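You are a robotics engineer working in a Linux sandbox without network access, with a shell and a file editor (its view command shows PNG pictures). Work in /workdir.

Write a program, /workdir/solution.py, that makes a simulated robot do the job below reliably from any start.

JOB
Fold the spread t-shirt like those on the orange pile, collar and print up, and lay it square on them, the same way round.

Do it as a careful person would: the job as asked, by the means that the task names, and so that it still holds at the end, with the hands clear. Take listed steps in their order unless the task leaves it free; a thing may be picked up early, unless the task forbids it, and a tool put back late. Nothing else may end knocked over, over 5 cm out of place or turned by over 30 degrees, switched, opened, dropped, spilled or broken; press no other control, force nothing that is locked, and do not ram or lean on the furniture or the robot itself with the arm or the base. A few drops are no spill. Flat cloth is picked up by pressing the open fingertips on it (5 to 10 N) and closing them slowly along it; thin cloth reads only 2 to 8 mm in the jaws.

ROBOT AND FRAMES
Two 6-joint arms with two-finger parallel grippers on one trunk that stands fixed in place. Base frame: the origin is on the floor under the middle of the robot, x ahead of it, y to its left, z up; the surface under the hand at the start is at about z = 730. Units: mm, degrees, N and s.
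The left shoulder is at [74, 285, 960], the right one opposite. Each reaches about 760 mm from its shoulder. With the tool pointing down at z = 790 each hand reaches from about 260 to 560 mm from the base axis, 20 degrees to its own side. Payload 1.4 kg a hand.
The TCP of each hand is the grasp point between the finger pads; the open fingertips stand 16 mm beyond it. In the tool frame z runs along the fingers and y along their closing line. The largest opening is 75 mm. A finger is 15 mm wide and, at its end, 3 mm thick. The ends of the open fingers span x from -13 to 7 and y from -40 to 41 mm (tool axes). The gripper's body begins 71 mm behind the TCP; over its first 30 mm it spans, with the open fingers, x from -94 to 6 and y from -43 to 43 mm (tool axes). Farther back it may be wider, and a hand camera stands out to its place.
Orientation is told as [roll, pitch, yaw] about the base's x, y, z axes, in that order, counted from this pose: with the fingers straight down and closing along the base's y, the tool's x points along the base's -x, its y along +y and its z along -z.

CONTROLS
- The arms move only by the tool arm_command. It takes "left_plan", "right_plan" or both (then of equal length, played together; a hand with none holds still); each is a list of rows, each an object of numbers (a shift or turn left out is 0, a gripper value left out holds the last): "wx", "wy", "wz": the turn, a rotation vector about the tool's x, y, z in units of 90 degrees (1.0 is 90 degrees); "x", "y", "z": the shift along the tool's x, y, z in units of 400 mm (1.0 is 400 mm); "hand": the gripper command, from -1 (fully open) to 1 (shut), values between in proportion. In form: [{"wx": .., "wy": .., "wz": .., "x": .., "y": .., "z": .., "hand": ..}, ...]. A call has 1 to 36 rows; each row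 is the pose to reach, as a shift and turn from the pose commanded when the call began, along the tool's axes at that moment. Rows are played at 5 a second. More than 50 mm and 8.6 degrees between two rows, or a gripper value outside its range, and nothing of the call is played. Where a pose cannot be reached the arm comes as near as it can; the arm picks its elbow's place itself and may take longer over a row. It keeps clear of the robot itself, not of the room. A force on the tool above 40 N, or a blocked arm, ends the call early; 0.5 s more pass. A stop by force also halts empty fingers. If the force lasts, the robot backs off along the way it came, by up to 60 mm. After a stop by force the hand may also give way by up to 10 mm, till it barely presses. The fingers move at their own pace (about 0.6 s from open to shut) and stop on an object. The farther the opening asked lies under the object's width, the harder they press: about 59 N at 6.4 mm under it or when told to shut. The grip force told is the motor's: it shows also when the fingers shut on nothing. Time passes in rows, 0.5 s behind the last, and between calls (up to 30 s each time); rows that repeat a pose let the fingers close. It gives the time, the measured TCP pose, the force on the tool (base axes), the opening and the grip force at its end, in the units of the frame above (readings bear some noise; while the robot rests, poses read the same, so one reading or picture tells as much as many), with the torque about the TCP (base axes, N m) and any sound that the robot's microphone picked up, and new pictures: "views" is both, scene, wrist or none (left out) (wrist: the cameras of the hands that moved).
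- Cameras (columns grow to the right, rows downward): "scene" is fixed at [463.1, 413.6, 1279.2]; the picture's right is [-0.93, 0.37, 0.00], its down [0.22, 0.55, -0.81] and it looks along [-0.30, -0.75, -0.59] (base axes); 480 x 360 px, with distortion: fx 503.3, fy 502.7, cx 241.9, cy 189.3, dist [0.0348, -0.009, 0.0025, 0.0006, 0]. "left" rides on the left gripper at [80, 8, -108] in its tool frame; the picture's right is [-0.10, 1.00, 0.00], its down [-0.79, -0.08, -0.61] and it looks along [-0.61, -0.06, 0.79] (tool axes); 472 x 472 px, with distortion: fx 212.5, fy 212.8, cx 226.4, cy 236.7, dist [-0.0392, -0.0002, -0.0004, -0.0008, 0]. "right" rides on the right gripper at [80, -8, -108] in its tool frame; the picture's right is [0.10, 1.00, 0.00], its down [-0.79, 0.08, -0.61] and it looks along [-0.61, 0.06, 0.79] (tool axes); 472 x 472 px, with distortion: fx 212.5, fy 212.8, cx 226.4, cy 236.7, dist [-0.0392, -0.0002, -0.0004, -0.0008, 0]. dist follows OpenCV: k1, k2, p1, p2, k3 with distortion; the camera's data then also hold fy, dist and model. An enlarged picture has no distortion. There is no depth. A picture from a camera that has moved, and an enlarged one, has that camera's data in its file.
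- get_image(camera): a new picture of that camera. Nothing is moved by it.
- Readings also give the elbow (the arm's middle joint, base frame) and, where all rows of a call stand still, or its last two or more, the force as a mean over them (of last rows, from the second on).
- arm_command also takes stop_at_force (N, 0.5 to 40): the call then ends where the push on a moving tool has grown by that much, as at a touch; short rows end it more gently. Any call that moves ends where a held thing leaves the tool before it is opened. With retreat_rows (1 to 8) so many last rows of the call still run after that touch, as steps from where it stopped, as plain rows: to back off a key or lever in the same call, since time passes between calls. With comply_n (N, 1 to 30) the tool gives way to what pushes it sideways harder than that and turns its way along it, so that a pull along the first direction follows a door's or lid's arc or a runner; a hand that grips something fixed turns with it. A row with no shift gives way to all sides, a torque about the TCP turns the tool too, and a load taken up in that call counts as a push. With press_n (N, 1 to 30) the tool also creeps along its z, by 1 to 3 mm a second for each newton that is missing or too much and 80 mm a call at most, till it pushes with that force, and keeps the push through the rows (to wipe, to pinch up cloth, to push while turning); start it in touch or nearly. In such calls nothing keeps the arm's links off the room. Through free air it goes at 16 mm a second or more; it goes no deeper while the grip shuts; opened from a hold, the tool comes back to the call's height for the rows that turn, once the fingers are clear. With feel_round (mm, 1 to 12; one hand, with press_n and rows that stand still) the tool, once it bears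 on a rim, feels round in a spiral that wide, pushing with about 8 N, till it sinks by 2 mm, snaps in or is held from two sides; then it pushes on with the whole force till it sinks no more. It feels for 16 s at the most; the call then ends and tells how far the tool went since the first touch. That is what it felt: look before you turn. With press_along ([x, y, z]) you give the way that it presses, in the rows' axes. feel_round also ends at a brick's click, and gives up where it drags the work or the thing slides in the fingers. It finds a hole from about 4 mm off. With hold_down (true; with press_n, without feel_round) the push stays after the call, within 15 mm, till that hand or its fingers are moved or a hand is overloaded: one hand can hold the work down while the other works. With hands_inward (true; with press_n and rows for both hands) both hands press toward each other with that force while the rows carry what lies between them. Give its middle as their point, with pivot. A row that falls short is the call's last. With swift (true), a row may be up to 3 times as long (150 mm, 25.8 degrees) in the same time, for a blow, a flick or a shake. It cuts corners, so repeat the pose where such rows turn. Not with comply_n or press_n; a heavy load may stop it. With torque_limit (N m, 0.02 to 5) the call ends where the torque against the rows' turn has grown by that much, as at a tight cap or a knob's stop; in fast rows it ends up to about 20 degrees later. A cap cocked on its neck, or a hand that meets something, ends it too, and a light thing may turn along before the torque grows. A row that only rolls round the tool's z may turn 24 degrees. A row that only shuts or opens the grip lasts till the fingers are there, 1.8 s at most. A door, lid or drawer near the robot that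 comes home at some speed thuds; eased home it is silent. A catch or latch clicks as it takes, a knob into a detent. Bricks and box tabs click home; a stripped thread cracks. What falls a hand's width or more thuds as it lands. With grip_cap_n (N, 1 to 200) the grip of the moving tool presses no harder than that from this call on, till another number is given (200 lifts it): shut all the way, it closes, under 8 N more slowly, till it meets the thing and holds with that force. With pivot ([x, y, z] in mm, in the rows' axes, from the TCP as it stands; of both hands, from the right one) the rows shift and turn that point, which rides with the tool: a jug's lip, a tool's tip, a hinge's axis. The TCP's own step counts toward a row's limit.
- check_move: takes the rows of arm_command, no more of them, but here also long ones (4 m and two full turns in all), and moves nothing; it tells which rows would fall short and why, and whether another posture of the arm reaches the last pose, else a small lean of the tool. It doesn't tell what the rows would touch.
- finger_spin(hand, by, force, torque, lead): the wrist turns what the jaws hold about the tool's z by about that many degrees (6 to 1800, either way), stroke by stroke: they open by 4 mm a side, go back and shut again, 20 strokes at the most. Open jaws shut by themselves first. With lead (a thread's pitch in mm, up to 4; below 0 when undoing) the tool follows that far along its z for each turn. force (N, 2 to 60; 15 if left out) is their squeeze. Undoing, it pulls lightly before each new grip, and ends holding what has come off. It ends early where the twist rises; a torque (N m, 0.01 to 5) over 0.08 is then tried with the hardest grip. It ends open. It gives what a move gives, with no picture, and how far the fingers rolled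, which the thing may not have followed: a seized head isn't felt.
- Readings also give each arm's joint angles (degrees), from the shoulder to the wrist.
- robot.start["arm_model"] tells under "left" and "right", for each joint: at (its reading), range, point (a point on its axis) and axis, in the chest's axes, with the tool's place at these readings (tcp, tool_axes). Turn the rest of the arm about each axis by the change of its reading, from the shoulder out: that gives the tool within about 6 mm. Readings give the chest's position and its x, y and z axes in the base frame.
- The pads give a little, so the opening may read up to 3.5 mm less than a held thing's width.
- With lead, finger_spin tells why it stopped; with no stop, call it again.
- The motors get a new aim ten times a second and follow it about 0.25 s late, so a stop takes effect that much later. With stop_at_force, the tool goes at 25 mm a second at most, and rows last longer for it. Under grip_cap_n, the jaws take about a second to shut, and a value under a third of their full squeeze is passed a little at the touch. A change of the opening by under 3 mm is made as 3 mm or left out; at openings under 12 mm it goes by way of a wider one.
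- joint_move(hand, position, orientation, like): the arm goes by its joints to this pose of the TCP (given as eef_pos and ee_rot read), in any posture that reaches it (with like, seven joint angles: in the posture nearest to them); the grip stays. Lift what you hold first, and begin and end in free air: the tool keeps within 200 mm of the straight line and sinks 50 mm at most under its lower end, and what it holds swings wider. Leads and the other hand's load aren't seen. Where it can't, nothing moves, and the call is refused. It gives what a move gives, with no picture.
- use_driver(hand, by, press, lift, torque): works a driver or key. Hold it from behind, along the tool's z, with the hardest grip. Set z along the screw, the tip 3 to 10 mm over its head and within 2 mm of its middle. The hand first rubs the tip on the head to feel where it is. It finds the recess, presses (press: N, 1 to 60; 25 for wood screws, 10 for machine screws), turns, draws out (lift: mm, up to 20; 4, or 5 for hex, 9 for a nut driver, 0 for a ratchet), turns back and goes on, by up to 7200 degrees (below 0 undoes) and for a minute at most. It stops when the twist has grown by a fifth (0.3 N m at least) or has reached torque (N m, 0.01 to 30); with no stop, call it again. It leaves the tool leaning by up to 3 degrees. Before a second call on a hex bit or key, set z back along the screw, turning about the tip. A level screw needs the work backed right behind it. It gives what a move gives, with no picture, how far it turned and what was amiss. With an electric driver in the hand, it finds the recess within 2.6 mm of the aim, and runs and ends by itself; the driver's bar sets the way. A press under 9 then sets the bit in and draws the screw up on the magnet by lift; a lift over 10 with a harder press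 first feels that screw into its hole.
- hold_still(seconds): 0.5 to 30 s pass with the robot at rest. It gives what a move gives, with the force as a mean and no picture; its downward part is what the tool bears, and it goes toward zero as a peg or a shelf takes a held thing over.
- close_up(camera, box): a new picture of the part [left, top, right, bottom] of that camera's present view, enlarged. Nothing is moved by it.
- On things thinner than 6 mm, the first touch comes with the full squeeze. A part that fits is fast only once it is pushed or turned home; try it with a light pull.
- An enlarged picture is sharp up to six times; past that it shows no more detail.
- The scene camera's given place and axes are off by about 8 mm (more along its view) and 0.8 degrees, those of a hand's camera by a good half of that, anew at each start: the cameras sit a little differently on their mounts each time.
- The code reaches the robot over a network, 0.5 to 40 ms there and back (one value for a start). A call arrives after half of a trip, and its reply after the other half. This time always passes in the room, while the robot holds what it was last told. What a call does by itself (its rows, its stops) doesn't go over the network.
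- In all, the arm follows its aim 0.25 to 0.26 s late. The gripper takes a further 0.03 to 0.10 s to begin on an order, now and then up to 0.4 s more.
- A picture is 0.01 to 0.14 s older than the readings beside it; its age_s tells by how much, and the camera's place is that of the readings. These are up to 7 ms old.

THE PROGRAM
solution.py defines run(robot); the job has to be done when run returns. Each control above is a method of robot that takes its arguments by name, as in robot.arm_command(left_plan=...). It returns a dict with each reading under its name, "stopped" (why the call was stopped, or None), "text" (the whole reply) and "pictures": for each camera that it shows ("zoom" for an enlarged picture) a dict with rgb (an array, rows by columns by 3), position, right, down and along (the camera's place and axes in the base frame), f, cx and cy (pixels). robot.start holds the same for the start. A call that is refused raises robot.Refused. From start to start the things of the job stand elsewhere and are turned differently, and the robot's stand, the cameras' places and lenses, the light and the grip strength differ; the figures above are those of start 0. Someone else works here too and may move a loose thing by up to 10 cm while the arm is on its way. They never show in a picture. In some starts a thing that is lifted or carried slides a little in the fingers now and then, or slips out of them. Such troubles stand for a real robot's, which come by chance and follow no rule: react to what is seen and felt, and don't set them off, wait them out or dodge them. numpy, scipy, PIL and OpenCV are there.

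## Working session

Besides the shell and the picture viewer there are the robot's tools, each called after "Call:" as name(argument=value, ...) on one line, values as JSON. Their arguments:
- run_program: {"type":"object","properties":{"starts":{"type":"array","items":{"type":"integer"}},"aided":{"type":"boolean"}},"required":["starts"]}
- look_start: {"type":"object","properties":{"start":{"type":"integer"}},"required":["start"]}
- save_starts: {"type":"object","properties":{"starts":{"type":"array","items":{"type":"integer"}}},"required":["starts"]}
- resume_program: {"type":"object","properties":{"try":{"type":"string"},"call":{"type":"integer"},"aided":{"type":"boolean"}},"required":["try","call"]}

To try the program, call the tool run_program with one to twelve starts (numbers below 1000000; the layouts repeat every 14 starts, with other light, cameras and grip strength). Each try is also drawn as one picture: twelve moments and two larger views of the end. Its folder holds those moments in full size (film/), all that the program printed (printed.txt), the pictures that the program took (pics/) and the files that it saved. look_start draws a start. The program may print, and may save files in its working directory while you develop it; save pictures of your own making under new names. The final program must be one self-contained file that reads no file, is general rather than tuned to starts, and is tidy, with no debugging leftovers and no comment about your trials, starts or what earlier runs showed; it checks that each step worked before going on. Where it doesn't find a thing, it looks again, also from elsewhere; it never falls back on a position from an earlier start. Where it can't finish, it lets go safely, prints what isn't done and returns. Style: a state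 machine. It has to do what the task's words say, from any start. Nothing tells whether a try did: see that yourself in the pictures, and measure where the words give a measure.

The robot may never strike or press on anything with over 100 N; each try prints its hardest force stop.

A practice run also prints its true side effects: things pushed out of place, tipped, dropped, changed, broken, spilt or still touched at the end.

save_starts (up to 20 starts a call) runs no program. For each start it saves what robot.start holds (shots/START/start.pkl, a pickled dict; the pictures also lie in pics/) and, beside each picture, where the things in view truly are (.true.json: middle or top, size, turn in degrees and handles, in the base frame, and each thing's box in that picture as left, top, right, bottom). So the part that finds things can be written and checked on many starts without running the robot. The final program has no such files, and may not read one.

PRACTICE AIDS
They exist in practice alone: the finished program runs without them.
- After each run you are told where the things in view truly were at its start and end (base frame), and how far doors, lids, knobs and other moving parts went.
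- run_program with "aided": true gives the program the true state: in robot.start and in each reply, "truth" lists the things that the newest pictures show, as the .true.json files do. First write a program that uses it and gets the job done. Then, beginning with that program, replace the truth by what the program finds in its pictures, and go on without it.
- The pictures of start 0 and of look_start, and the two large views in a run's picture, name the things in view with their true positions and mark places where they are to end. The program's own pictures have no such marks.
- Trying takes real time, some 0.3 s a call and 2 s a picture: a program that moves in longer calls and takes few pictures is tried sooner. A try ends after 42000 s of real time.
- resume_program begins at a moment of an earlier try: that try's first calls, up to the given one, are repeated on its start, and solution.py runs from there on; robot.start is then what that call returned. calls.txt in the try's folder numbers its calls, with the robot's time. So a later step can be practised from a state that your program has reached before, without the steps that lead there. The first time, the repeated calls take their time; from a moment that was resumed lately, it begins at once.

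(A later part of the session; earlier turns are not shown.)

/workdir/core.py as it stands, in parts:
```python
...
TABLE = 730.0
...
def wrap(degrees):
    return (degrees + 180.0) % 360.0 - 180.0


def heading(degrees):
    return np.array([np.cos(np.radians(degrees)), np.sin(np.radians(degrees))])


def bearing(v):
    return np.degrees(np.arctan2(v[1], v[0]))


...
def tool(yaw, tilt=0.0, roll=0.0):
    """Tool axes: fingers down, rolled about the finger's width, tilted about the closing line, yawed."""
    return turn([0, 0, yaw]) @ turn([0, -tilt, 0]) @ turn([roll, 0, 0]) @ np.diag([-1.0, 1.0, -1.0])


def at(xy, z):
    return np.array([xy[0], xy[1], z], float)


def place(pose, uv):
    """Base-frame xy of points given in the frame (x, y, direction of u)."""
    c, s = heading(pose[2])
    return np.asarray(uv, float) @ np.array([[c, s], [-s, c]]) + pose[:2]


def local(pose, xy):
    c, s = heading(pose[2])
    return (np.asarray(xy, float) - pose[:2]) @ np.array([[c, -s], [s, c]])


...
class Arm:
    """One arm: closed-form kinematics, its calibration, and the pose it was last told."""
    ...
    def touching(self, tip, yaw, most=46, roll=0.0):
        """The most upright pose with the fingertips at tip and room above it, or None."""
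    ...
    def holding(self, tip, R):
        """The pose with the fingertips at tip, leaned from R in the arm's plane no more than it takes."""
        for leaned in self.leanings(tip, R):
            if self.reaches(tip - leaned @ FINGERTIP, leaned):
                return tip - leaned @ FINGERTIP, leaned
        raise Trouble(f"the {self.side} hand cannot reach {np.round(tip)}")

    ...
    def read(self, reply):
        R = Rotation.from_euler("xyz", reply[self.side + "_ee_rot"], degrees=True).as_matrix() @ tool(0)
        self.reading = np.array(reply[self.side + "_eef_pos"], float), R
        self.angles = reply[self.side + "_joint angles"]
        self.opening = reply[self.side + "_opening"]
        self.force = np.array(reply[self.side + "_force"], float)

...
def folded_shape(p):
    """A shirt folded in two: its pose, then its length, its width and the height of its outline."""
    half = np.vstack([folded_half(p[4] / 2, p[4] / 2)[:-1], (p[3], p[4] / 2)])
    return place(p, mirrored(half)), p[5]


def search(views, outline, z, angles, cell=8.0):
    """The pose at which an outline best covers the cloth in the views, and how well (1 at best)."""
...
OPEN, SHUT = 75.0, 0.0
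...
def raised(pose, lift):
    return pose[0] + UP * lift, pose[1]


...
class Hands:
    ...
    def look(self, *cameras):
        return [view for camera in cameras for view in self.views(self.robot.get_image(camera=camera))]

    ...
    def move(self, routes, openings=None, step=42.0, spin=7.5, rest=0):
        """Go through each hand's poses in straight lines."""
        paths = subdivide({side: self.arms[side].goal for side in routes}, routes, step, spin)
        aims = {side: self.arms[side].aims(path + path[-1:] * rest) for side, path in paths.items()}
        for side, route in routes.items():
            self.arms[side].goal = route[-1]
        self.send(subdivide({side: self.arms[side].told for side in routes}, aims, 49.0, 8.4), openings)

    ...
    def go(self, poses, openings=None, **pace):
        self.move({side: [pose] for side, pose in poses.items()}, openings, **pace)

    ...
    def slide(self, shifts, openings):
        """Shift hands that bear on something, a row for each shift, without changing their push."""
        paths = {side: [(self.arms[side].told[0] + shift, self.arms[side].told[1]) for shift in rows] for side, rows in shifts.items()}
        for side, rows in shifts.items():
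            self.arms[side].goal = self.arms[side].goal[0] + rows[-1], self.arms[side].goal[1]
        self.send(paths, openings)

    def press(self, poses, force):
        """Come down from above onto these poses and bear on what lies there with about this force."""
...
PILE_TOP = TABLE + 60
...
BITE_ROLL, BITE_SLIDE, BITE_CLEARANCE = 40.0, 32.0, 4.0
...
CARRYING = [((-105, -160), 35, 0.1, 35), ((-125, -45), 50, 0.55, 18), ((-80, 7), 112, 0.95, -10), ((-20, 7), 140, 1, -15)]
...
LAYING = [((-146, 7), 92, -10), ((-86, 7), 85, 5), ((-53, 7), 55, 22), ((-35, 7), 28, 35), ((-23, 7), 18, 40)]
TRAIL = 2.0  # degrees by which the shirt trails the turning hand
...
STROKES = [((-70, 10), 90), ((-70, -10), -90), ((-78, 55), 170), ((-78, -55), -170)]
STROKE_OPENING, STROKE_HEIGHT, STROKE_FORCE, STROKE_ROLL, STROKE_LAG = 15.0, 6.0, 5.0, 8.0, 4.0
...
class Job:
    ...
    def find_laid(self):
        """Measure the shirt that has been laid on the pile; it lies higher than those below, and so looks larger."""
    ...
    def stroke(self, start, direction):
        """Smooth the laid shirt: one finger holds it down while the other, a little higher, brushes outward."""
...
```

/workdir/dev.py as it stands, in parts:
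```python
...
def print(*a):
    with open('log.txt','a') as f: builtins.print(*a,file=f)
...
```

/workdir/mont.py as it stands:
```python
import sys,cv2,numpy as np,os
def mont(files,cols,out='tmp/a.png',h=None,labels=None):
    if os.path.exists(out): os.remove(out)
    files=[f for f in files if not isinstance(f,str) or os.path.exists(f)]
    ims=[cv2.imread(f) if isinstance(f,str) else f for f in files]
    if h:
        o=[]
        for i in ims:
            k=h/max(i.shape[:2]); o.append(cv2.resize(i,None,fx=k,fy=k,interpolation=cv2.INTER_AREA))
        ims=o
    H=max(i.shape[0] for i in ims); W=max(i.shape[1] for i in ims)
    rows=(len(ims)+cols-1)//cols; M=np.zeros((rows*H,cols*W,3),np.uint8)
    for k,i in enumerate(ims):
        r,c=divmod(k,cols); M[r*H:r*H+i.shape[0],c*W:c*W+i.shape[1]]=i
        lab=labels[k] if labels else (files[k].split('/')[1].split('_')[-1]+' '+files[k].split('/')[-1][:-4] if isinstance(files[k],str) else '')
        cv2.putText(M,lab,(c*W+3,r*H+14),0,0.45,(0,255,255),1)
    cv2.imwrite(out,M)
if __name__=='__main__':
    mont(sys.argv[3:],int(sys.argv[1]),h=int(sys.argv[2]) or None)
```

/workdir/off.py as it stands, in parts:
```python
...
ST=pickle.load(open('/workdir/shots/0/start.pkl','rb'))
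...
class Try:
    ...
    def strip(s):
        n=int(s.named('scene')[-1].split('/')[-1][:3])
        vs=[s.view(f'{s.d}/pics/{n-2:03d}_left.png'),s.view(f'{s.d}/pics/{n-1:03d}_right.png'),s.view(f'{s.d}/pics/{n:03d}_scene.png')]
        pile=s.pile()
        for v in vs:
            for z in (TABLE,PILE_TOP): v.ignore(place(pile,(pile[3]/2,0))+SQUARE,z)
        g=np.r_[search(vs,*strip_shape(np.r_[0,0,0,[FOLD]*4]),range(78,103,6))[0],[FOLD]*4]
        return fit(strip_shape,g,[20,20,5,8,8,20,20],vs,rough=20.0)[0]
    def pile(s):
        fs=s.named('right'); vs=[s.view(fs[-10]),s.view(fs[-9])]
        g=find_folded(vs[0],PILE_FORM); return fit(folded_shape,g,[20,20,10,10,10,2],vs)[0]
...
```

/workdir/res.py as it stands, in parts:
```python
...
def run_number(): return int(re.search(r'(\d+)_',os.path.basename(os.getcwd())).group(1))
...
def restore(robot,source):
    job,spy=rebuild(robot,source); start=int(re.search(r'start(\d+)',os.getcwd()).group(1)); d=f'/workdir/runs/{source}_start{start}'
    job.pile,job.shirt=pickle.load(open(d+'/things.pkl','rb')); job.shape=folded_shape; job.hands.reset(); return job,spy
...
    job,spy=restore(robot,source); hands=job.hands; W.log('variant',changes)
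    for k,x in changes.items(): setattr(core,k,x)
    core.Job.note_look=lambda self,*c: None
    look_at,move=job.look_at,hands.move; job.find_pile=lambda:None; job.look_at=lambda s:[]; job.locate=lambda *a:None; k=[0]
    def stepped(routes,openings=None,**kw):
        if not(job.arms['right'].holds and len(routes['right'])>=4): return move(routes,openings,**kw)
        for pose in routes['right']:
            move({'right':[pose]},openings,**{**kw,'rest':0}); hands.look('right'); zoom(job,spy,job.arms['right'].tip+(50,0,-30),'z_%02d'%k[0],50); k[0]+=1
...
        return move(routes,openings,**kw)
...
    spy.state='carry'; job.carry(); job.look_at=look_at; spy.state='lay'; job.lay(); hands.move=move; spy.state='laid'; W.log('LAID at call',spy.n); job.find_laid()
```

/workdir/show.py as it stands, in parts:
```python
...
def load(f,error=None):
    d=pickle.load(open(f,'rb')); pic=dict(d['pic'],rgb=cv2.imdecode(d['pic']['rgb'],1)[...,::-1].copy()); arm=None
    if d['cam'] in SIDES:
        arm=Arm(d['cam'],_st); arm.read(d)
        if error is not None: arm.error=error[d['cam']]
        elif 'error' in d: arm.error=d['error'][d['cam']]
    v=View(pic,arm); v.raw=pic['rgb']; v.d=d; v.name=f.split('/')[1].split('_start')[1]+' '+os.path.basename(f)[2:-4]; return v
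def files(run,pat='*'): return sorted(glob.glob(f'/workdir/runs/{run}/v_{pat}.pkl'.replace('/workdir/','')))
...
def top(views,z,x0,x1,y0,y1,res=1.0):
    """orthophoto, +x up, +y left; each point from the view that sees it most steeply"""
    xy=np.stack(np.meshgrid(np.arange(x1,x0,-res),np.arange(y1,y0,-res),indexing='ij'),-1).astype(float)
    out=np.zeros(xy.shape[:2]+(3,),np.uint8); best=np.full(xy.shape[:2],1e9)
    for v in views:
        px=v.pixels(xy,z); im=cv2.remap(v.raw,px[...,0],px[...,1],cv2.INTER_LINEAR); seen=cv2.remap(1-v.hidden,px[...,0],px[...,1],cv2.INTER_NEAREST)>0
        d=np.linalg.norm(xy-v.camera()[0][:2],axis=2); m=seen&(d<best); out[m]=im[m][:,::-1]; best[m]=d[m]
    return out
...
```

```bash
cd /workdir; cat > t76.py <<'E'
# stepwise carry: t76.py DIR
from show import *
d=sys.argv[1]; R=files(d,'*_right'); Z=sorted(glob.glob(f'runs/{d}/z_*.png'))
mont([load(f).raw[:310,40:420,::-1] for f in R],5,h=245,labels=[f[-20:-10] for f in R])
if Z:
    os.rename('tmp/a.png','tmp/a1.png'); mont([cv2.resize(cv2.imread(f),(320,240)) for f in Z],5)
E
python t76.py 081_start192; cut -c1-170 runs/081_start192/log.txt
```

```text
      T mid [480  23 742] top 767 neck [484 115 732] hem [466  96 504 101] slv [445  63 481  55]
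left [ 0.8  1.  -0.5  3.1 -1.3 -1.5 -0.2  0.2 -0.  -1.  -2.2 -1.9]
right [ 1.8 -1.   0.7 -1.7  1.1 -1.1  0.1 -0.6 -0.2  2.6  2.6  1.8]
  joint_move left None
  joint_move right None
variant {}
  #3 t130.1 r2 r tip[482,-50,840] err[1,-1,0] told[-2,0,-11] F[0,0,2] op 74.9/0 
  > tracked right [0.4 3.7 1. ] 1.0
  #5 t130.9 r3 r tip[479,-50,801] err[-3,-2,1] told[0,0,-12] F[0,1,0] op 74.9/0 
  #6 t131.6 r4 r tip[481,-49,784] err[-1,-1,4] told[-3,0,-14] F[0,0,1] op 74.9/0 
  #7 t132.3 r4 r tip[481,-49,768] err[0,0,1] told[-4,0,-12] F[0,0,2] op 74.9/0 
  #8 t133.2 r5 r tip[482,-49,760] err[0,-1,5] told[-9,-4,-24] F[-3,-1,5] op 74.5/0 
  #9 t133.9 r5 r tip[477,-49,763] err[-4,-1,-13] told[-1,1,18] F[3,1,-2] op 74.9/0 
  #10 t134.7 r6 r tip[479,-49,767] err[-2,-1,3] told[2,1,4] F[3,0,0] op 74.9/0 
  #11 t135.8 r9 r tip[478,-15,770] err[-1,1,6] told[6,3,-4] F[-5,-2,1] op 74.9/0 
  #12 t137.5 r22 r tip[483,-44,748] err[4,-27,-16] told[-4,-6,-15] F[1,0,1] op 4.3/8 
      T mid [480  21 742] top 772 neck [484 114 732] hem [466  95 504 101] slv [444  62 481  55]
  #13 t138.2 r28 r tip[482,-44,747] err[3,-28,-17] told[-4,-5,-13] F[0,0,1] op 4.3/8 
  > bite 17.65 1.21
  #14 t138.9 r33 r tip[485,-69,746] err[1,1,-9] told[-6,-4,6] F[3,0,0] op 4.3/8 
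      T mid [479  -2 742] top 773 neck [478  92 732] hem [461  73 500  81] slv [441  38 478  34]
  #17 t142.0 r57 r tip[565,-353,767] err[-1,-2,2] told[-2,-2,-10] F[-5,3,1] op 4.3/8 
      T mid [ 557 -291  744] top 780 neck [ 565 -198  732] hem [ 547 -215  586 -211] slv [ 523 -247  560 -256]
  #20 t144.0 r74 r tip[590,-462,776] err[1,3,-4] told[3,-10,10] F[-1,1,-1] op 4.3/8 
      T mid [ 594 -407  746] top 788 neck [ 625 -320  732] hem [ 603 -332  642 -339] slv [ 573 -356  605 -374]
  #23 t145.8 r91 r tip[547,-515,832] err[1,2,-10] told[-1,-8,22] F[0,-1,-2] op 4.3/8 
      T mid [ 563 -497  766] top 846 neck [ 633 -451  732] hem [ 606 -448  632 -478] slv [ 570 -448  583 -484]
  #26 t147.2 r103 r tip[486,-519,865] err[1,0,-5] told[-1,-5,17] F[0,0,-2] op 4.3/8 
      T mid [ 497 -519  785] top 879 neck [ 569 -511  732] hem [ 545 -496  554 -535] slv [ 517 -480  512 -520]
  > pile in place 1.0
  #30 t148.7 r117 r tip[423,-521,877] err[1,0,-5] told[-7,2,10] F[5,-3,0] op 4.3/8 
      T mid [ 455 -524  803] top 892 neck [ 517 -520  732] hem [ 503 -506  507 -545] slv [ 488 -486  472 -524]
  #33 t150.1 r132 r tip[358,-521,872] err[-3,1,-3] told[3,-2,6] F[3,-3,0] op 4.3/8 
      T mid [ 408 -522  819] top 889 neck [ 482 -516  771] hem [ 476 -501  479 -544] slv [ 450 -483  444 -521]
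  #36 t151.5 r148 r tip[326,-521,842] err[-3,2,-2] told[3,-3,6] F[3,-2,0] op 4.3/8 
      T mid [ 380 -520  807] top 860 neck [ 471 -514  793] hem [ 458 -500  464 -542] slv [ 424 -481  419 -518]
  #39 t152.5 r159 r tip[304,-518,816] err[-6,6,-2] told[4,-5,1] F[1,0,0] op 4.3/7 
      T mid [ 369 -519  804] top 831 neck [ 463 -515  796] hem [ 449 -501  454 -541] slv [ 415 -482  410 -518]
  #42 t153.3 r168 r tip[295,-520,804] err[-3,4,-4] told[1,0,-3] F[1,0,1] op 4.3/8 
      T mid [ 362 -520  803] top 836 neck [ 457 -516  801] hem [ 442 -502  448 -540] slv [ 407 -482  404 -519]
  #45 t154.3 r178 r tip[298,-522,806] err[-1,2,-2] told[-2,3,-4] F[0,0,1] op 40.3/0 
      T mid [ 363 -520  803] top 828 neck [ 457 -515  800] hem [ 442 -502  449 -540] slv [ 408 -482  404 -519]
  #46 t156.4 r184 r tip[266,-527,928] err[1,-3,-1] told[-1,1,10] F[0,0,-1] op 40.3/0 
LAID at call 46
  #47 t159.8 r186 r tip[367,-499,994] err[-1,-1,-2] told[1,-1,-1] F[-4,2,-3] op 74.9/0 
  #49 t162.1 r188 r tip[383,-537,928] err[-5,3,0] told[6,-4,-5] F[-3,4,-2] op 74.9/0 
  > laid [ 3.2 18.6  6.4  3.1  8.8 30.3] 40.44 1.0
```

View /workdir/tmp/a1.png

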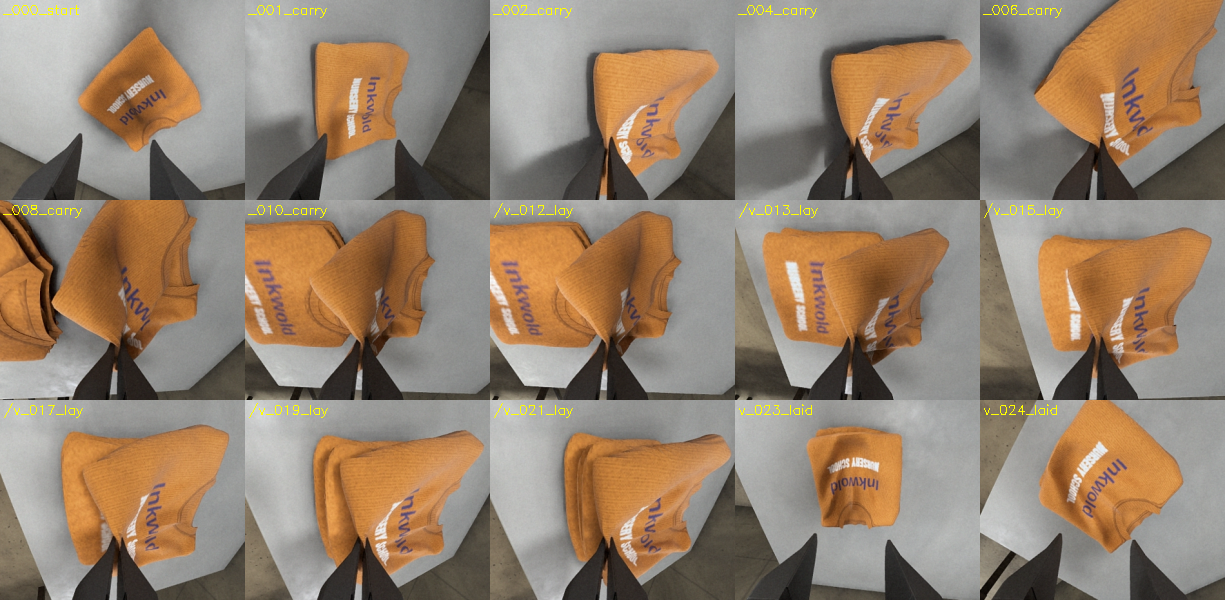

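View /workdir/tmp/a.png

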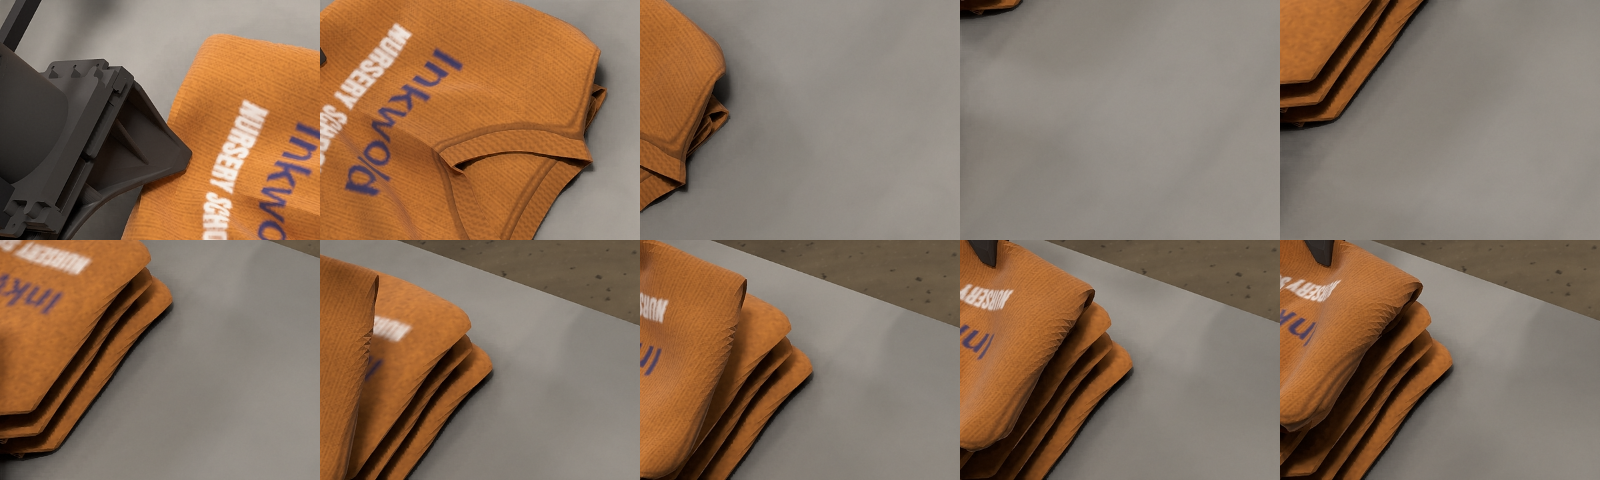

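```bash
cd /workdir
python - <<'E'
s=open('res.py').read()
s=s.replace("def carry_variant(robot,source,changes,stepwise=False):","def carry_variant(robot,source,changes,stepwise=False,pace=(28.0,20.0),smooth=False):")
s=s.replace("    if stepwise: hands.move=stepped\n","""    def paced(routes,openings=None,**kw):
        if job.arms['right'].holds and len(routes['right'])>=4:
            kw['step']=pace[spy.state=='lay']; kw['spin']=min(7.5,7.5*kw['step']/20)
        return move(routes,openings,**kw)
    hands.move=stepped if stepwise else paced; W.log('pace',pace)
""")
open('res.py','w').write(s)
E
cat > tmp/sol_res.py <<'E'
import sys; sys.path.insert(0,'/workdir')
import res
V={82:dict(changes={}),83:dict(changes={},pace=(28.0,9.0)),84:dict(changes={},pace=(14.0,9.0))}
def run(robot): res.carry_variant(robot,'072',**V[res.run_number()])
E
cp tmp/sol_res.py solution.py
cat > t77.py <<'E'
# laid views of resumed carries: t77.py DIR...
from show import *
import re
ims=[];lab=[]
for d in sys.argv[1:]:
    R=files(d,'*_right'); v=load(R[-2]); T=v.d['truth']; L=open(f'runs/{d}/log.txt').read().split('\n')
    st=d.split('start')[1]; pile=pickle.load(open(glob.glob(f'runs/07[12]_start{st}/things.pkl')[0],'rb'))[0]; c=place(pile,(pile[3]/2,0)); r=.85
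    im=top([v],816,c[0]-135,c[0]+135,c[1]-130,c[1]+130,r); P=folded_shape(pile)[0]
    cv2.polylines(im,[np.c_[(c[1]+130-P[:,1])/r,(c[0]+135-P[:,0])/r].astype(np.int32)],True,(255,255,0))
    ims.append(np.vstack([im,cv2.resize(load(R[-1]).raw[:260,90:370,::-1],(im.shape[1],284))])); lab.append(d)
    print(d,[l for l in L if '> laid' in l][-1],[l for l in L if 'T mid' in l][-1].strip(),[l for l in L if '> bite' in l])
mont(ims,min(len(ims),5),labels=lab)
E
```

```text
(no output)
```

Call:
resume_program(try="072_start192", call=103, aided=true)

```text
start 192: the program ran to its end; ended at 157 s after 22 calls; force stops 0; side effects: none; picture: runs/082_start192/film.png
truly, at the start (base frame, mm): orange t-shirt middle [481.0, -89.0, 732.0], its own corners (two of the hem, then the upper outer ends) [[695.0, -227.0, 732.0], [677.0, 73.0, 732.0], [366.0, 134.0, 733.0], [394.0, -325.0, 733.0]], the middle of its top edge [301.0, -100.0, 732.0], 100% lying open; folded orange t-shirt middle [362.0, -521.0, 781.0], turned -90.0 degrees; folded orange t-shirt middle [368.0, -523.0, 760.0], turned -89.0 degrees; folded orange t-shirt middle [362.0, -518.0, 740.0], turned -91.0 degrees
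truly, at the end (base frame, mm): orange t-shirt middle [359.0, -517.0, 803.0], its own corners (two of the hem, then the upper outer ends) [[439.0, -497.0, 800.0], [445.0, -534.0, 798.0], [402.0, -478.0, 807.0], [400.0, -515.0, 796.0]], the middle of its top edge [446.0, -517.0, 805.0], 27% lying open; folded orange t-shirt middle [362.0, -521.0, 781.0], turned -90.0 degrees; folded orange t-shirt middle [368.0, -523.0, 760.0], turned -89.0 degrees; folded orange t-shirt middle [362.0, -518.0, 740.0], turned -91.0 degrees
```

Call:
resume_program(try="072_start192", call=103, aided=true)

```text
start 192: the program ran to its end; ended at 160 s after 22 calls; force stops 0; side effects: none; picture: runs/083_start192/film.png
truly, at the start (base frame, mm): orange t-shirt middle [481.0, -89.0, 732.0], its own corners (two of the hem, then the upper outer ends) [[695.0, -227.0, 732.0], [677.0, 73.0, 732.0], [366.0, 134.0, 733.0], [394.0, -325.0, 733.0]], the middle of its top edge [301.0, -100.0, 732.0], 100% lying open; folded orange t-shirt middle [362.0, -521.0, 781.0], turned -90.0 degrees; folded orange t-shirt middle [368.0, -523.0, 760.0], turned -89.0 degrees; folded orange t-shirt middle [362.0, -518.0, 740.0], turned -91.0 degrees
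truly, at the end (base frame, mm): orange t-shirt middle [365.0, -521.0, 803.0], its own corners (two of the hem, then the upper outer ends) [[445.0, -503.0, 800.0], [452.0, -541.0, 797.0], [409.0, -484.0, 807.0], [406.0, -520.0, 796.0]], the middle of its top edge [458.0, -516.0, 810.0], 28% lying open; folded orange t-shirt middle [362.0, -521.0, 781.0], turned -90.0 degrees; folded orange t-shirt middle [368.0, -523.0, 760.0], turned -89.0 degrees; folded orange t-shirt middle [362.0, -518.0, 740.0], turned -91.0 degrees
```

Call:
resume_program(try="072_start192", call=103, aided=true)

```text
start 192: the program ran to its end; ended at 164 s after 23 calls; force stops 0; side effects: none; picture: runs/084_start192/film.png
truly, at the start (base frame, mm): orange t-shirt middle [481.0, -89.0, 732.0], its own corners (two of the hem, then the upper outer ends) [[695.0, -227.0, 732.0], [677.0, 73.0, 732.0], [366.0, 134.0, 733.0], [394.0, -325.0, 733.0]], the middle of its top edge [301.0, -100.0, 732.0], 100% lying open; folded orange t-shirt middle [362.0, -521.0, 781.0], turned -90.0 degrees; folded orange t-shirt middle [368.0, -523.0, 760.0], turned -89.0 degrees; folded orange t-shirt middle [362.0, -518.0, 740.0], turned -91.0 degrees
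truly, at the end (base frame, mm): orange t-shirt middle [364.0, -520.0, 803.0], its own corners (two of the hem, then the upper outer ends) [[446.0, -501.0, 800.0], [452.0, -538.0, 797.0], [407.0, -482.0, 806.0], [406.0, -518.0, 796.0]], the middle of its top edge [450.0, -520.0, 808.0], 27% lying open; folded orange t-shirt middle [362.0, -521.0, 781.0], turned -90.0 degrees; folded orange t-shirt middle [368.0, -523.0, 760.0], turned -89.0 degrees; folded orange t-shirt middle [362.0, -518.0, 740.0], turned -91.0 degrees
```

```bash
cd /workdir; python t77.py 081_start192 082_start192 083_start192 084_start192
```

```text
081_start192   > laid [ 3.2 18.6  6.4  3.1  8.8 30.3] 40.44 1.0 T mid [ 363 -520  803] top 828 neck [ 457 -515  800] hem [ 442 -502  449 -540] slv [ 408 -482  404 -519] ['  > bite 17.65 1.21']
082_start192   > laid [-2.5 24.4  8.7 -1.8  5.2 30.3] 35.49 1.0 T mid [ 359 -517  803] top 833 neck [ 446 -517  805] hem [ 439 -497  445 -534] slv [ 402 -478  400 -515] ['  > bite 18.43 1.53']
083_start192   > laid [ 4.6 18.6  6.9  3.8  7.  30.3] 39.73 1.0 T mid [ 365 -521  803] top 829 neck [ 458 -516  810] hem [ 445 -503  452 -541] slv [ 409 -484  406 -520] ['  > bite 18.9 1.52']
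084_start192   > laid [ 2.1 20.5  8.3  2.4  4.3 30.3] 36.68 0.99 T mid [ 364 -520  803] top 832 neck [ 450 -520  808] hem [ 446 -501  452 -538] slv [ 407 -482  406 -518] ['  > bite 18.4 2.13']
```

View /workdir/tmp/a.png

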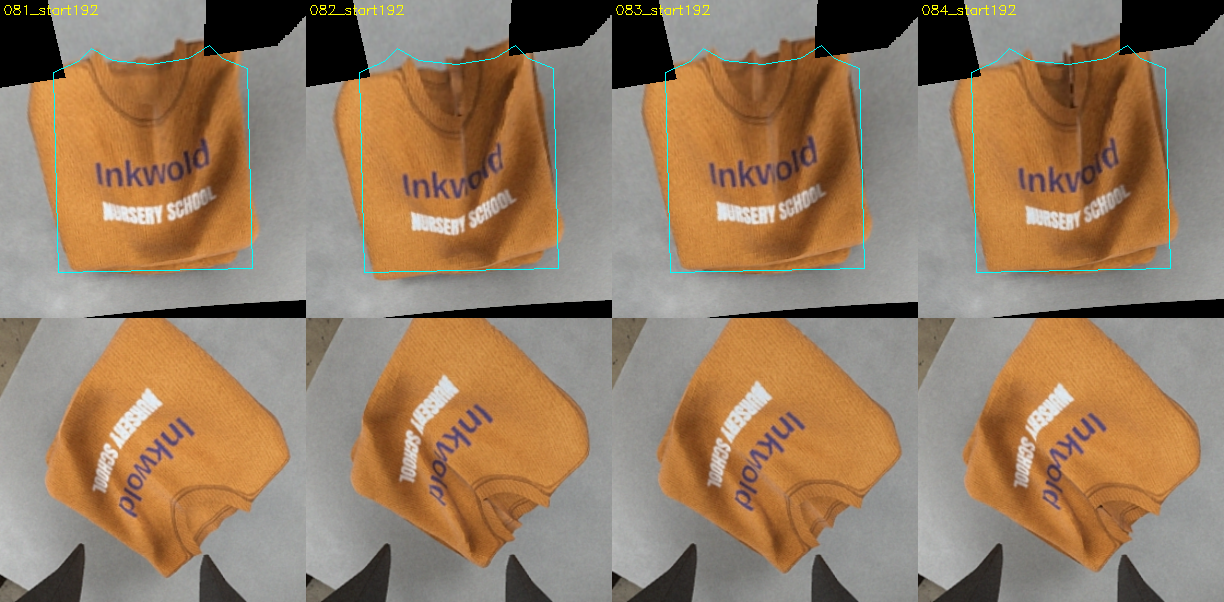

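```bash
cd /workdir; tail -3 runs/082_start192/calls.txt
cat >> res.py <<'E'
def spread(job,centre,direction,widths,roll,force,height=6.0,slide=0.0):
    """open the fingers on the cloth; the hand slides along direction by this share of the widening"""
    arm,hands=job.arms['right'],job.hands; sign=1 if direction%360<180 else -1
    p,R=arm.touching(at(centre,PILE_TOP+height),direction%180-90,roll=sign*roll)
    ws=np.linspace(*widths,7)[1:]
    hands.go({'right':raised((p,R),55)},{'right':float(widths[0])}); hands.press({'right':(p,R)},force); hands.look('right')
    hands.slide({'right':[sign*R[:,1]*slide*(STROKE_LAG+(w-widths[0])/2) for w in ws]},{'right':ws}); hands.look('right')
    hands.go({'right':raised(arm.goal,55)},step=28.0)
def smooth_variant(robot,source,before=(),after=(),strokes=True):
    job,spy=restore(robot,source); W.log('variant',before,after); spy.state='smooth'
    start=int(re.search(r'start(\d+)',os.getcwd()).group(1)); laid=job.find_laid()
    def extra(items):
        for (u,v),d,*rest in items: spread(job,place(job.pile,(local(job.pile,place(laid,(laid[3],0)))[0]+u,v)),job.pile[2]+d,*rest)
    extra(before)
    if strokes:
        for uv,direction in STROKES: job.stroke(place(laid,np.add(uv,(laid[3],0))),laid[2]+direction)
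    extra(after); spy.state='laid'; job.find_laid()
E
cat > tmp/sol_res.py <<'E'
import sys; sys.path.insert(0,'/workdir')
import res
# in the pile's frame +v is the far (-y) side
V={85:dict(before=[((-135,0),90,(20,75),0,5)],strokes=False),
   86:dict(before=[((-135,-5),90,(15,62),8,5,6.0,1.0)],strokes=False),
   87:dict(before=[((-100,0),90,(15,75),8,5,6.0,1.0)],strokes=False)}
def run(robot): res.smooth_variant(robot,'072',**V[res.run_number()])
E
cp tmp/sol_res.py solution.py
```

```text
123 154.6 s get_image
124 156.9 s arm_command
125 157.0 s get_image
```

Call:
resume_program(try="082_start192", call=121, aided=true)

```text
start 192: the program ran to its end; ended at 176 s after 18 calls; force stops 0; side effects: none; picture: runs/085_start192/film.png
truly, at the start (base frame, mm): orange t-shirt middle [481.0, -89.0, 732.0], its own corners (two of the hem, then the upper outer ends) [[695.0, -227.0, 732.0], [677.0, 73.0, 732.0], [366.0, 134.0, 733.0], [394.0, -325.0, 733.0]], the middle of its top edge [301.0, -100.0, 732.0], 100% lying open; folded orange t-shirt middle [362.0, -521.0, 781.0], turned -90.0 degrees; folded orange t-shirt middle [368.0, -523.0, 760.0], turned -89.0 degrees; folded orange t-shirt middle [362.0, -518.0, 740.0], turned -91.0 degrees
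truly, at the end (base frame, mm): orange t-shirt middle [359.0, -511.0, 803.0], its own corners (two of the hem, then the upper outer ends) [[439.0, -485.0, 801.0], [447.0, -526.0, 798.0], [401.0, -467.0, 806.0], [400.0, -503.0, 795.0]], the middle of its top edge [442.0, -507.0, 798.0], 28% lying open; folded orange t-shirt middle [362.0, -516.0, 781.0], turned -89.0 degrees; folded orange t-shirt middle [368.0, -516.0, 760.0], turned -88.0 degrees; folded orange t-shirt middle [362.0, -513.0, 740.0], turned -90.0 degrees
```

Call:
resume_program(try="082_start192", call=121, aided=true)

```text
start 192: the program ran to its end; ended at 171 s after 20 calls; force stops 0; side effects: none; picture: runs/086_start192/film.png
truly, at the start (base frame, mm): orange t-shirt middle [481.0, -89.0, 732.0], its own corners (two of the hem, then the upper outer ends) [[695.0, -227.0, 732.0], [677.0, 73.0, 732.0], [366.0, 134.0, 733.0], [394.0, -325.0, 733.0]], the middle of its top edge [301.0, -100.0, 732.0], 100% lying open; folded orange t-shirt middle [362.0, -521.0, 781.0], turned -90.0 degrees; folded orange t-shirt middle [368.0, -523.0, 760.0], turned -89.0 degrees; folded orange t-shirt middle [362.0, -518.0, 740.0], turned -91.0 degrees
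truly, at the end (base frame, mm): orange t-shirt middle [360.0, -517.0, 803.0], its own corners (two of the hem, then the upper outer ends) [[440.0, -493.0, 801.0], [447.0, -534.0, 798.0], [403.0, -475.0, 806.0], [401.0, -510.0, 796.0]], the middle of its top edge [445.0, -517.0, 798.0], 28% lying open; folded orange t-shirt middle [362.0, -521.0, 781.0], turned -90.0 degrees; folded orange t-shirt middle [368.0, -523.0, 760.0], turned -89.0 degrees; folded orange t-shirt middle [362.0, -518.0, 740.0], turned -91.0 degrees
```

Call:
resume_program(try="082_start192", call=121, aided=true)

```text
start 192: the program ran to its end; ended at 171 s after 20 calls; force stops 0; side effects: none; picture: runs/087_start192/film.png
truly, at the start (base frame, mm): orange t-shirt middle [481.0, -89.0, 732.0], its own corners (two of the hem, then the upper outer ends) [[695.0, -227.0, 732.0], [677.0, 73.0, 732.0], [366.0, 134.0, 733.0], [394.0, -325.0, 733.0]], the middle of its top edge [301.0, -100.0, 732.0], 100% lying open; folded orange t-shirt middle [362.0, -521.0, 781.0], turned -90.0 degrees; folded orange t-shirt middle [368.0, -523.0, 760.0], turned -89.0 degrees; folded orange t-shirt middle [362.0, -518.0, 740.0], turned -91.0 degrees
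truly, at the end (base frame, mm): orange t-shirt middle [359.0, -516.0, 803.0], its own corners (two of the hem, then the upper outer ends) [[440.0, -494.0, 800.0], [447.0, -534.0, 797.0], [402.0, -475.0, 806.0], [400.0, -512.0, 796.0]], the middle of its top edge [443.0, -516.0, 806.0], 27% lying open; folded orange t-shirt middle [362.0, -521.0, 781.0], turned -90.0 degrees; folded orange t-shirt middle [368.0, -523.0, 760.0], turned -89.0 degrees; folded orange t-shirt middle [362.0, -518.0, 740.0], turned -91.0 degrees
```

```bash
cd /workdir; python t77.py 082_start192 085_start192 086_start192 087_start192; mv tmp/a.png tmp/a1.png; python - <<'E'
from show import *
ims=[]
for d in ('085','086','087'): ims+=[cv2.resize(load(f).raw[60:290,80:380,::-1],None,fx=1.3,fy=1.3) for f in files(d+'_start192','*smooth_right')[2:4]]
mont(ims,3)
E
```

```text
082_start192   > laid [-2.5 24.4  8.7 -1.8  5.2 30.3] 35.49 1.0 T mid [ 359 -517  803] top 833 neck [ 446 -517  805] hem [ 439 -497  445 -534] slv [ 402 -478  400 -515] ['  > bite 18.43 1.53']
085_start192   > laid [-2.9 30.9  8.9 -2.   9.  30.4] 38.2 1.0 T mid [ 359 -511  803] top 829 neck [ 442 -507  798] hem [ 439 -485  447 -526] slv [ 401 -467  400 -503] []
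086_start192   > laid [-1.2 23.9  7.7 -1.4  7.2 30.4] 37.54 0.99 T mid [ 360 -517  803] top 832 neck [ 445 -517  798] hem [ 440 -494  447 -534] slv [ 403 -475  401 -510] []
087_start192   > laid [-2.1 25.9  8.3 -2.8  6.9 30.4] 36.87 1.0 T mid [ 359 -516  803] top 832 neck [ 443 -516  806] hem [ 440 -494  447 -534] slv [ 402 -475  400 -512] []
```

View /workdir/tmp/a1.png

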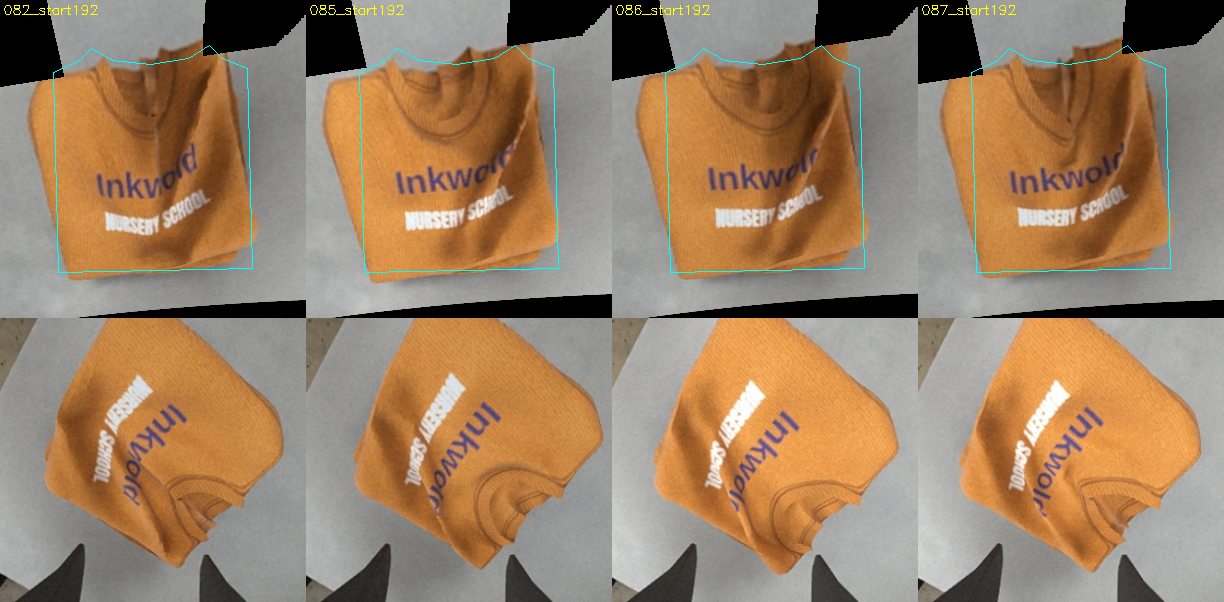

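```bash
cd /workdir
sed -i "s/hands.press({'right':(p,R)},force); hands.look('right')/hands.press({'right':(p,R)},force)/; s/,{'right':ws}); hands.look('right')/,{'right':ws})/" res.py
cat > tmp/sol_res.py <<'E'
import sys; sys.path.insert(0,'/workdir')
import res
# in the pile's frame +v is the far (-y) side
NECK=((-135,-5),90,(15,62),8,5,6.0,1.0); OUT=((-125,35),90,(15,75),8,5,6.0,1.0); MID=((-85,35),90,(15,75),8,5,6.0,1.0)
V={88:dict(before=[NECK]),
   89:dict(before=[NECK,OUT]),
   90:dict(before=[NECK],after=[MID])}
def run(robot): res.smooth_variant(robot,'072',**V[res.run_number()])
E
cp tmp/sol_res.py solution.py
```

```text
(no output)
```

Call:
resume_program(try="082_start192", call=121, aided=true)

```text
start 192: the program ran to its end; ended at 204 s after 46 calls; force stops 0; side effects: none; picture: runs/088_start192/film.png
truly, at the start (base frame, mm): orange t-shirt middle [481.0, -89.0, 732.0], its own corners (two of the hem, then the upper outer ends) [[695.0, -227.0, 732.0], [677.0, 73.0, 732.0], [366.0, 134.0, 733.0], [394.0, -325.0, 733.0]], the middle of its top edge [301.0, -100.0, 732.0], 100% lying open; folded orange t-shirt middle [362.0, -521.0, 781.0], turned -90.0 degrees; folded orange t-shirt middle [368.0, -523.0, 760.0], turned -89.0 degrees; folded orange t-shirt middle [362.0, -518.0, 740.0], turned -91.0 degrees
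truly, at the end (base frame, mm): orange t-shirt middle [359.0, -516.0, 801.0], its own corners (two of the hem, then the upper outer ends) [[439.0, -493.0, 801.0], [447.0, -534.0, 798.0], [401.0, -476.0, 806.0], [400.0, -510.0, 796.0]], the middle of its top edge [445.0, -515.0, 798.0], 28% lying open; folded orange t-shirt middle [362.0, -521.0, 781.0], turned -90.0 degrees; folded orange t-shirt middle [368.0, -523.0, 760.0], turned -89.0 degrees; folded orange t-shirt middle [362.0, -518.0, 740.0], turned -91.0 degrees
```

Call:
resume_program(try="082_start192", call=121, aided=true)

```text
start 192: the program ran to its end; ended at 213 s after 55 calls; force stops 0; side effects: none; picture: runs/089_start192/film.png
truly, at the start (base frame, mm): orange t-shirt middle [481.0, -89.0, 732.0], its own corners (two of the hem, then the upper outer ends) [[695.0, -227.0, 732.0], [677.0, 73.0, 732.0], [366.0, 134.0, 733.0], [394.0, -325.0, 733.0]], the middle of its top edge [301.0, -100.0, 732.0], 100% lying open; folded orange t-shirt middle [362.0, -521.0, 781.0], turned -90.0 degrees; folded orange t-shirt middle [368.0, -523.0, 760.0], turned -89.0 degrees; folded orange t-shirt middle [362.0, -518.0, 740.0], turned -91.0 degrees
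truly, at the end (base frame, mm): orange t-shirt middle [359.0, -515.0, 801.0], its own corners (two of the hem, then the upper outer ends) [[439.0, -494.0, 801.0], [447.0, -535.0, 798.0], [401.0, -474.0, 806.0], [400.0, -510.0, 796.0]], the middle of its top edge [445.0, -513.0, 799.0], 29% lying open; folded orange t-shirt middle [362.0, -521.0, 781.0], turned -90.0 degrees; folded orange t-shirt middle [368.0, -523.0, 760.0], turned -89.0 degrees; folded orange t-shirt middle [362.0, -518.0, 740.0], turned -91.0 degrees
```

Call:
resume_program(try="082_start192", call=121, aided=true)

```text
start 192: the program ran to its end; ended at 203 s after 45 calls; force stops 0; side effects: none; picture: runs/090_start192/film.png
truly, at the start (base frame, mm): orange t-shirt middle [481.0, -89.0, 732.0], its own corners (two of the hem, then the upper outer ends) [[695.0, -227.0, 732.0], [677.0, 73.0, 732.0], [366.0, 134.0, 733.0], [394.0, -325.0, 733.0]], the middle of its top edge [301.0, -100.0, 732.0], 100% lying open; folded orange t-shirt middle [362.0, -521.0, 781.0], turned -90.0 degrees; folded orange t-shirt middle [368.0, -523.0, 760.0], turned -89.0 degrees; folded orange t-shirt middle [362.0, -518.0, 740.0], turned -91.0 degrees
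truly, at the end (base frame, mm): orange t-shirt middle [359.0, -516.0, 802.0], its own corners (two of the hem, then the upper outer ends) [[439.0, -495.0, 801.0], [446.0, -534.0, 798.0], [401.0, -476.0, 806.0], [400.0, -511.0, 796.0]], the middle of its top edge [445.0, -515.0, 800.0], 28% lying open; folded orange t-shirt middle [362.0, -522.0, 781.0], turned -90.0 degrees; folded orange t-shirt middle [368.0, -523.0, 760.0], turned -89.0 degrees; folded orange t-shirt middle [362.0, -518.0, 740.0], turned -91.0 degrees
```

```bash
cd /workdir; python t77.py 086_start192 088_start192 089_start192 090_start192
```

```text
086_start192   > laid [-1.2 23.9  7.7 -1.4  7.2 30.4] 37.54 0.99 T mid [ 360 -517  803] top 832 neck [ 445 -517  798] hem [ 440 -494  447 -534] slv [ 403 -475  401 -510] []
088_start192   > laid [-2.1 25.   7.7 -2.7 10.6 30.3] 39.99 1.0 T mid [ 359 -517  801] top 832 neck [ 445 -517  798] hem [ 439 -494  447 -534] slv [ 400 -476  400 -510] []
089_start192   > laid [-2.5 24.8  7.4 -2.7 11.5 30.2] 39.82 0.99 T mid [ 359 -516  802] top 827 neck [ 444 -514  798] hem [ 439 -494  447 -535] slv [ 401 -474  400 -510] []
090_start192   > laid [-2.7 25.7  8.1 -3.  10.  30.2] 39.03 1.0 T mid [ 359 -516  802] top 830 neck [ 445 -515  800] hem [ 439 -495  446 -534] slv [ 401 -476  400 -511] []
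```

View /workdir/tmp/a.png

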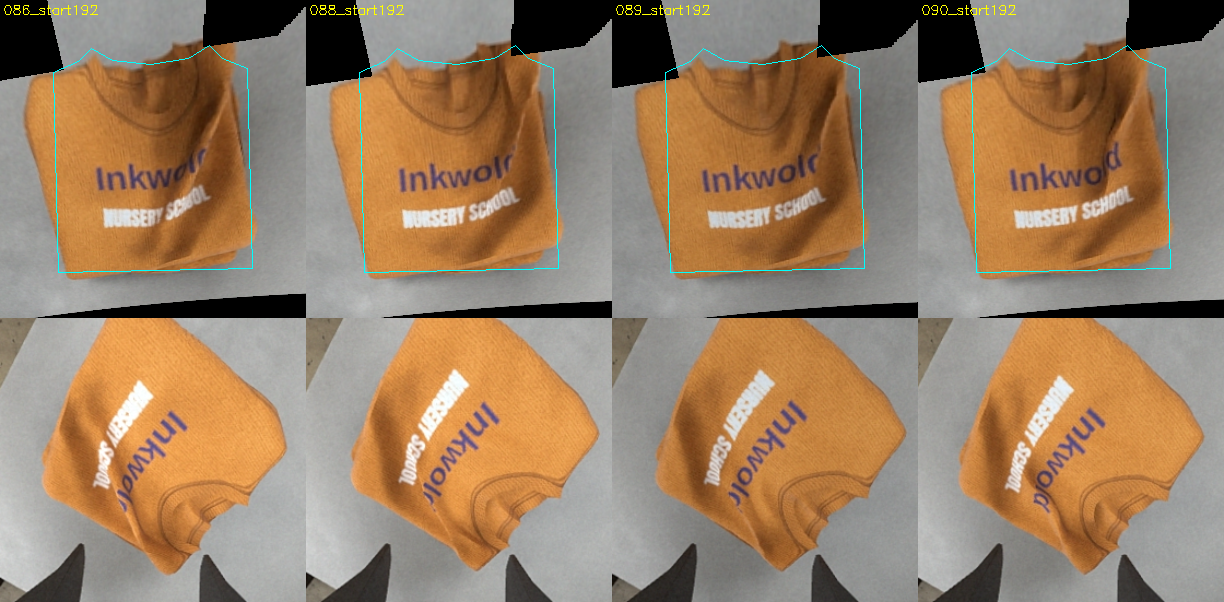

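```bash
cd /workdir; cat t72.py; python - <<'E'
from off import *
import core
arm=Arm('right',ST)
for run,st in (('072',192),('072',194),('072',185),('071',176),('072',190)):
    pile,shirt=pickle.load(open(f'runs/{run}_start{st}/things.pkl','rb'))
    yaw=shirt[2]+90; across=tool(yaw,0,BITE_ROLL)[:,1]*OPEN/2; spot=place(shirt,(shirt[3]+15,0))
    p,R0=arm.touching(at(spot,TABLE+1)+across,yaw,roll=BITE_ROLL)
    fold=R0.T@at(heading(yaw),0)   # fold direction in tool axes
    spin=wrap(pile[2]-shirt[2])-TRAIL; out=[]
    for uv,z,share,roll in CARRYING:
        p,R=arm.holding(at(place(pile,uv),TABLE+z),tool(yaw+spin*share,0,roll)); f=R@fold; out.append((round(np.degrees(np.arcsin(f[2]))),round(wrap(bearing(f)-yaw-spin*share))))
    for uv,z,roll in LAYING:
        p,R=arm.holding(at(place(pile,np.add(uv,(pile[3],0))),PILE_TOP+z),tool(pile[2]+90-TRAIL,0,roll)); f=R@fold; out.append((round(np.degrees(np.arcsin(f[2]))),round(wrap(bearing(f)-yaw-spin))))
    print(st,'bite tilt',round(np.degrees(np.arcsin(fold[2]))),'(bank far side up, yaw error):',out)
E
```

```text
# final skew against the bite's place (aided runs)
import sys,glob,re,pickle,numpy as np,cv2
from core import *
from show import load,files
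from t69 import measure
np.set_printoptions(precision=2,suppress=True,linewidth=200)
def nums(l): return np.array(re.findall(r'-?\d+\.?\d*(?:e[-+]\d+)?',l),float)
rows=[]
for run in sys.argv[1:]:
  for d in sorted(glob.glob(f'runs/{run}_start*')):
    r=d[5:]; C=files(r,'*carry_right'); S=files(r,'*smooth_right'); I=files(r,'*inspect_right')
    if len(C)!=7 or not I: continue
    L=open(d+'/log.txt').read().split('\n'); i=[k for k,l in enumerate(L) if l.startswith('== carry')][-1]
    loc=nums([l for l in L[i:] if '> located' in l][0])[:6]; pile=nums([l for l in L[i:] if '> pile [' in l][0])[:6]; bite=nums([l for l in L[i:] if '> bite' in l][0]); tr=nums([l for l in L[i:] if '> tracked' in l][0])
    b=load(C[2]); t=[t for t in b.d['truth'] if 'neck' in t][0]; cm=local(loc,t['centre'][:2]); nk=local(loc,t['neck'][:2]); hm=local(loc,np.mean(t['own_corners'][:2],0)[:2])
    mb,_=measure(b,loc[:3],760)
    s=load(S[0]); ml,_=measure(s,pile[:3],812)
    laid=nums([l for l in L[i:] if '> laid' in l][0])[:6]
    ts=[t for t in s.d['truth'] if 'neck' in t][0]; cs=local(pile,ts['centre'][:2])
    sidel=np.degrees((ml[3:7]+ml[7:11])[[2,3]].mean()/2-(ml[3:7]+ml[7:11])[[0,1]].mean()/2)/78
    fb=np.degrees((mb[14]-mb[16])/120); fl=np.degrees((ml[14]-ml[16])/120)
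    TR=4
    rows.append(dict(name=r,bite_v=bite[1],bite_u=bite[0],trk=(place(np.r_[0,0,-loc[2]],tr[:2]))[1],cm_v=cm[1],neck_v=nk[1],hem_v=hm[1],b_print=mb[0],b_printv=mb[2],b_fold=fb,b_foldmid=(mb[6]+mb[10])/2,l_cm=cs[1],l_print=ml[0],l_fold=fl,l_side=sidel,l_fit=laid[2]))
K=[k for k in rows[0] if k!='name']; X=np.array([[r[k] for k in K] for r in rows])
pickle.dump((K,X,[r['name'] for r in rows]),open('tmp/t72.pkl','wb'))
print(' '*12,*['%9s'%k for k in K])
print('mean        ',*['%9.1f'%x for x in np.nanmean(X,0)]); print('sd          ',*['%9.1f'%x for x in np.nanstd(X,0)])
ok=~np.isnan(X).any(1); X=X[ok]
for y in ('l_fit','l_side','l_fold','l_print','l_cm'): print('%-12s'%y,*['%9.2f'%np.corrcoef(X[:,i],X[:,K.index(y)])[0,1] for i in range(len(K))])
print(len(X))
192 bite tilt 0 (bank far side up, yaw error): [(16, 0), (9, 0), (10, -2), (7, -1), (2, 0), (0, 0), (0, 0), (0, 0), (0, 0)]
194 bite tilt 6 (bank far side up, yaw error): [(-5, 3), (-6, 2), (-5, -1), (-5, -1), (-6, -1), (-6, 1), (-6, 2), (-13, 2), (-22, -1)]
185 bite tilt 0 (bank far side up, yaw error): [(13, 0), (4, 0), (2, 0), (1, 0), (0, 0), (0, 0), (0, 0), (0, 0), (0, 0)]
176 bite tilt 0 (bank far side up, yaw error): [(6, 0), (0, 0), (4, 0), (3, 0), (0, 0), (0, 0), (0, 0), (0, 0), (0, 0)]
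190 bite tilt 0 (bank far side up, yaw error): [(8, 0), (2, 0), (4, -1), (3, 0), (0, 0), (0, 0), (0, 0), (0, 0), (0, 0)]
```

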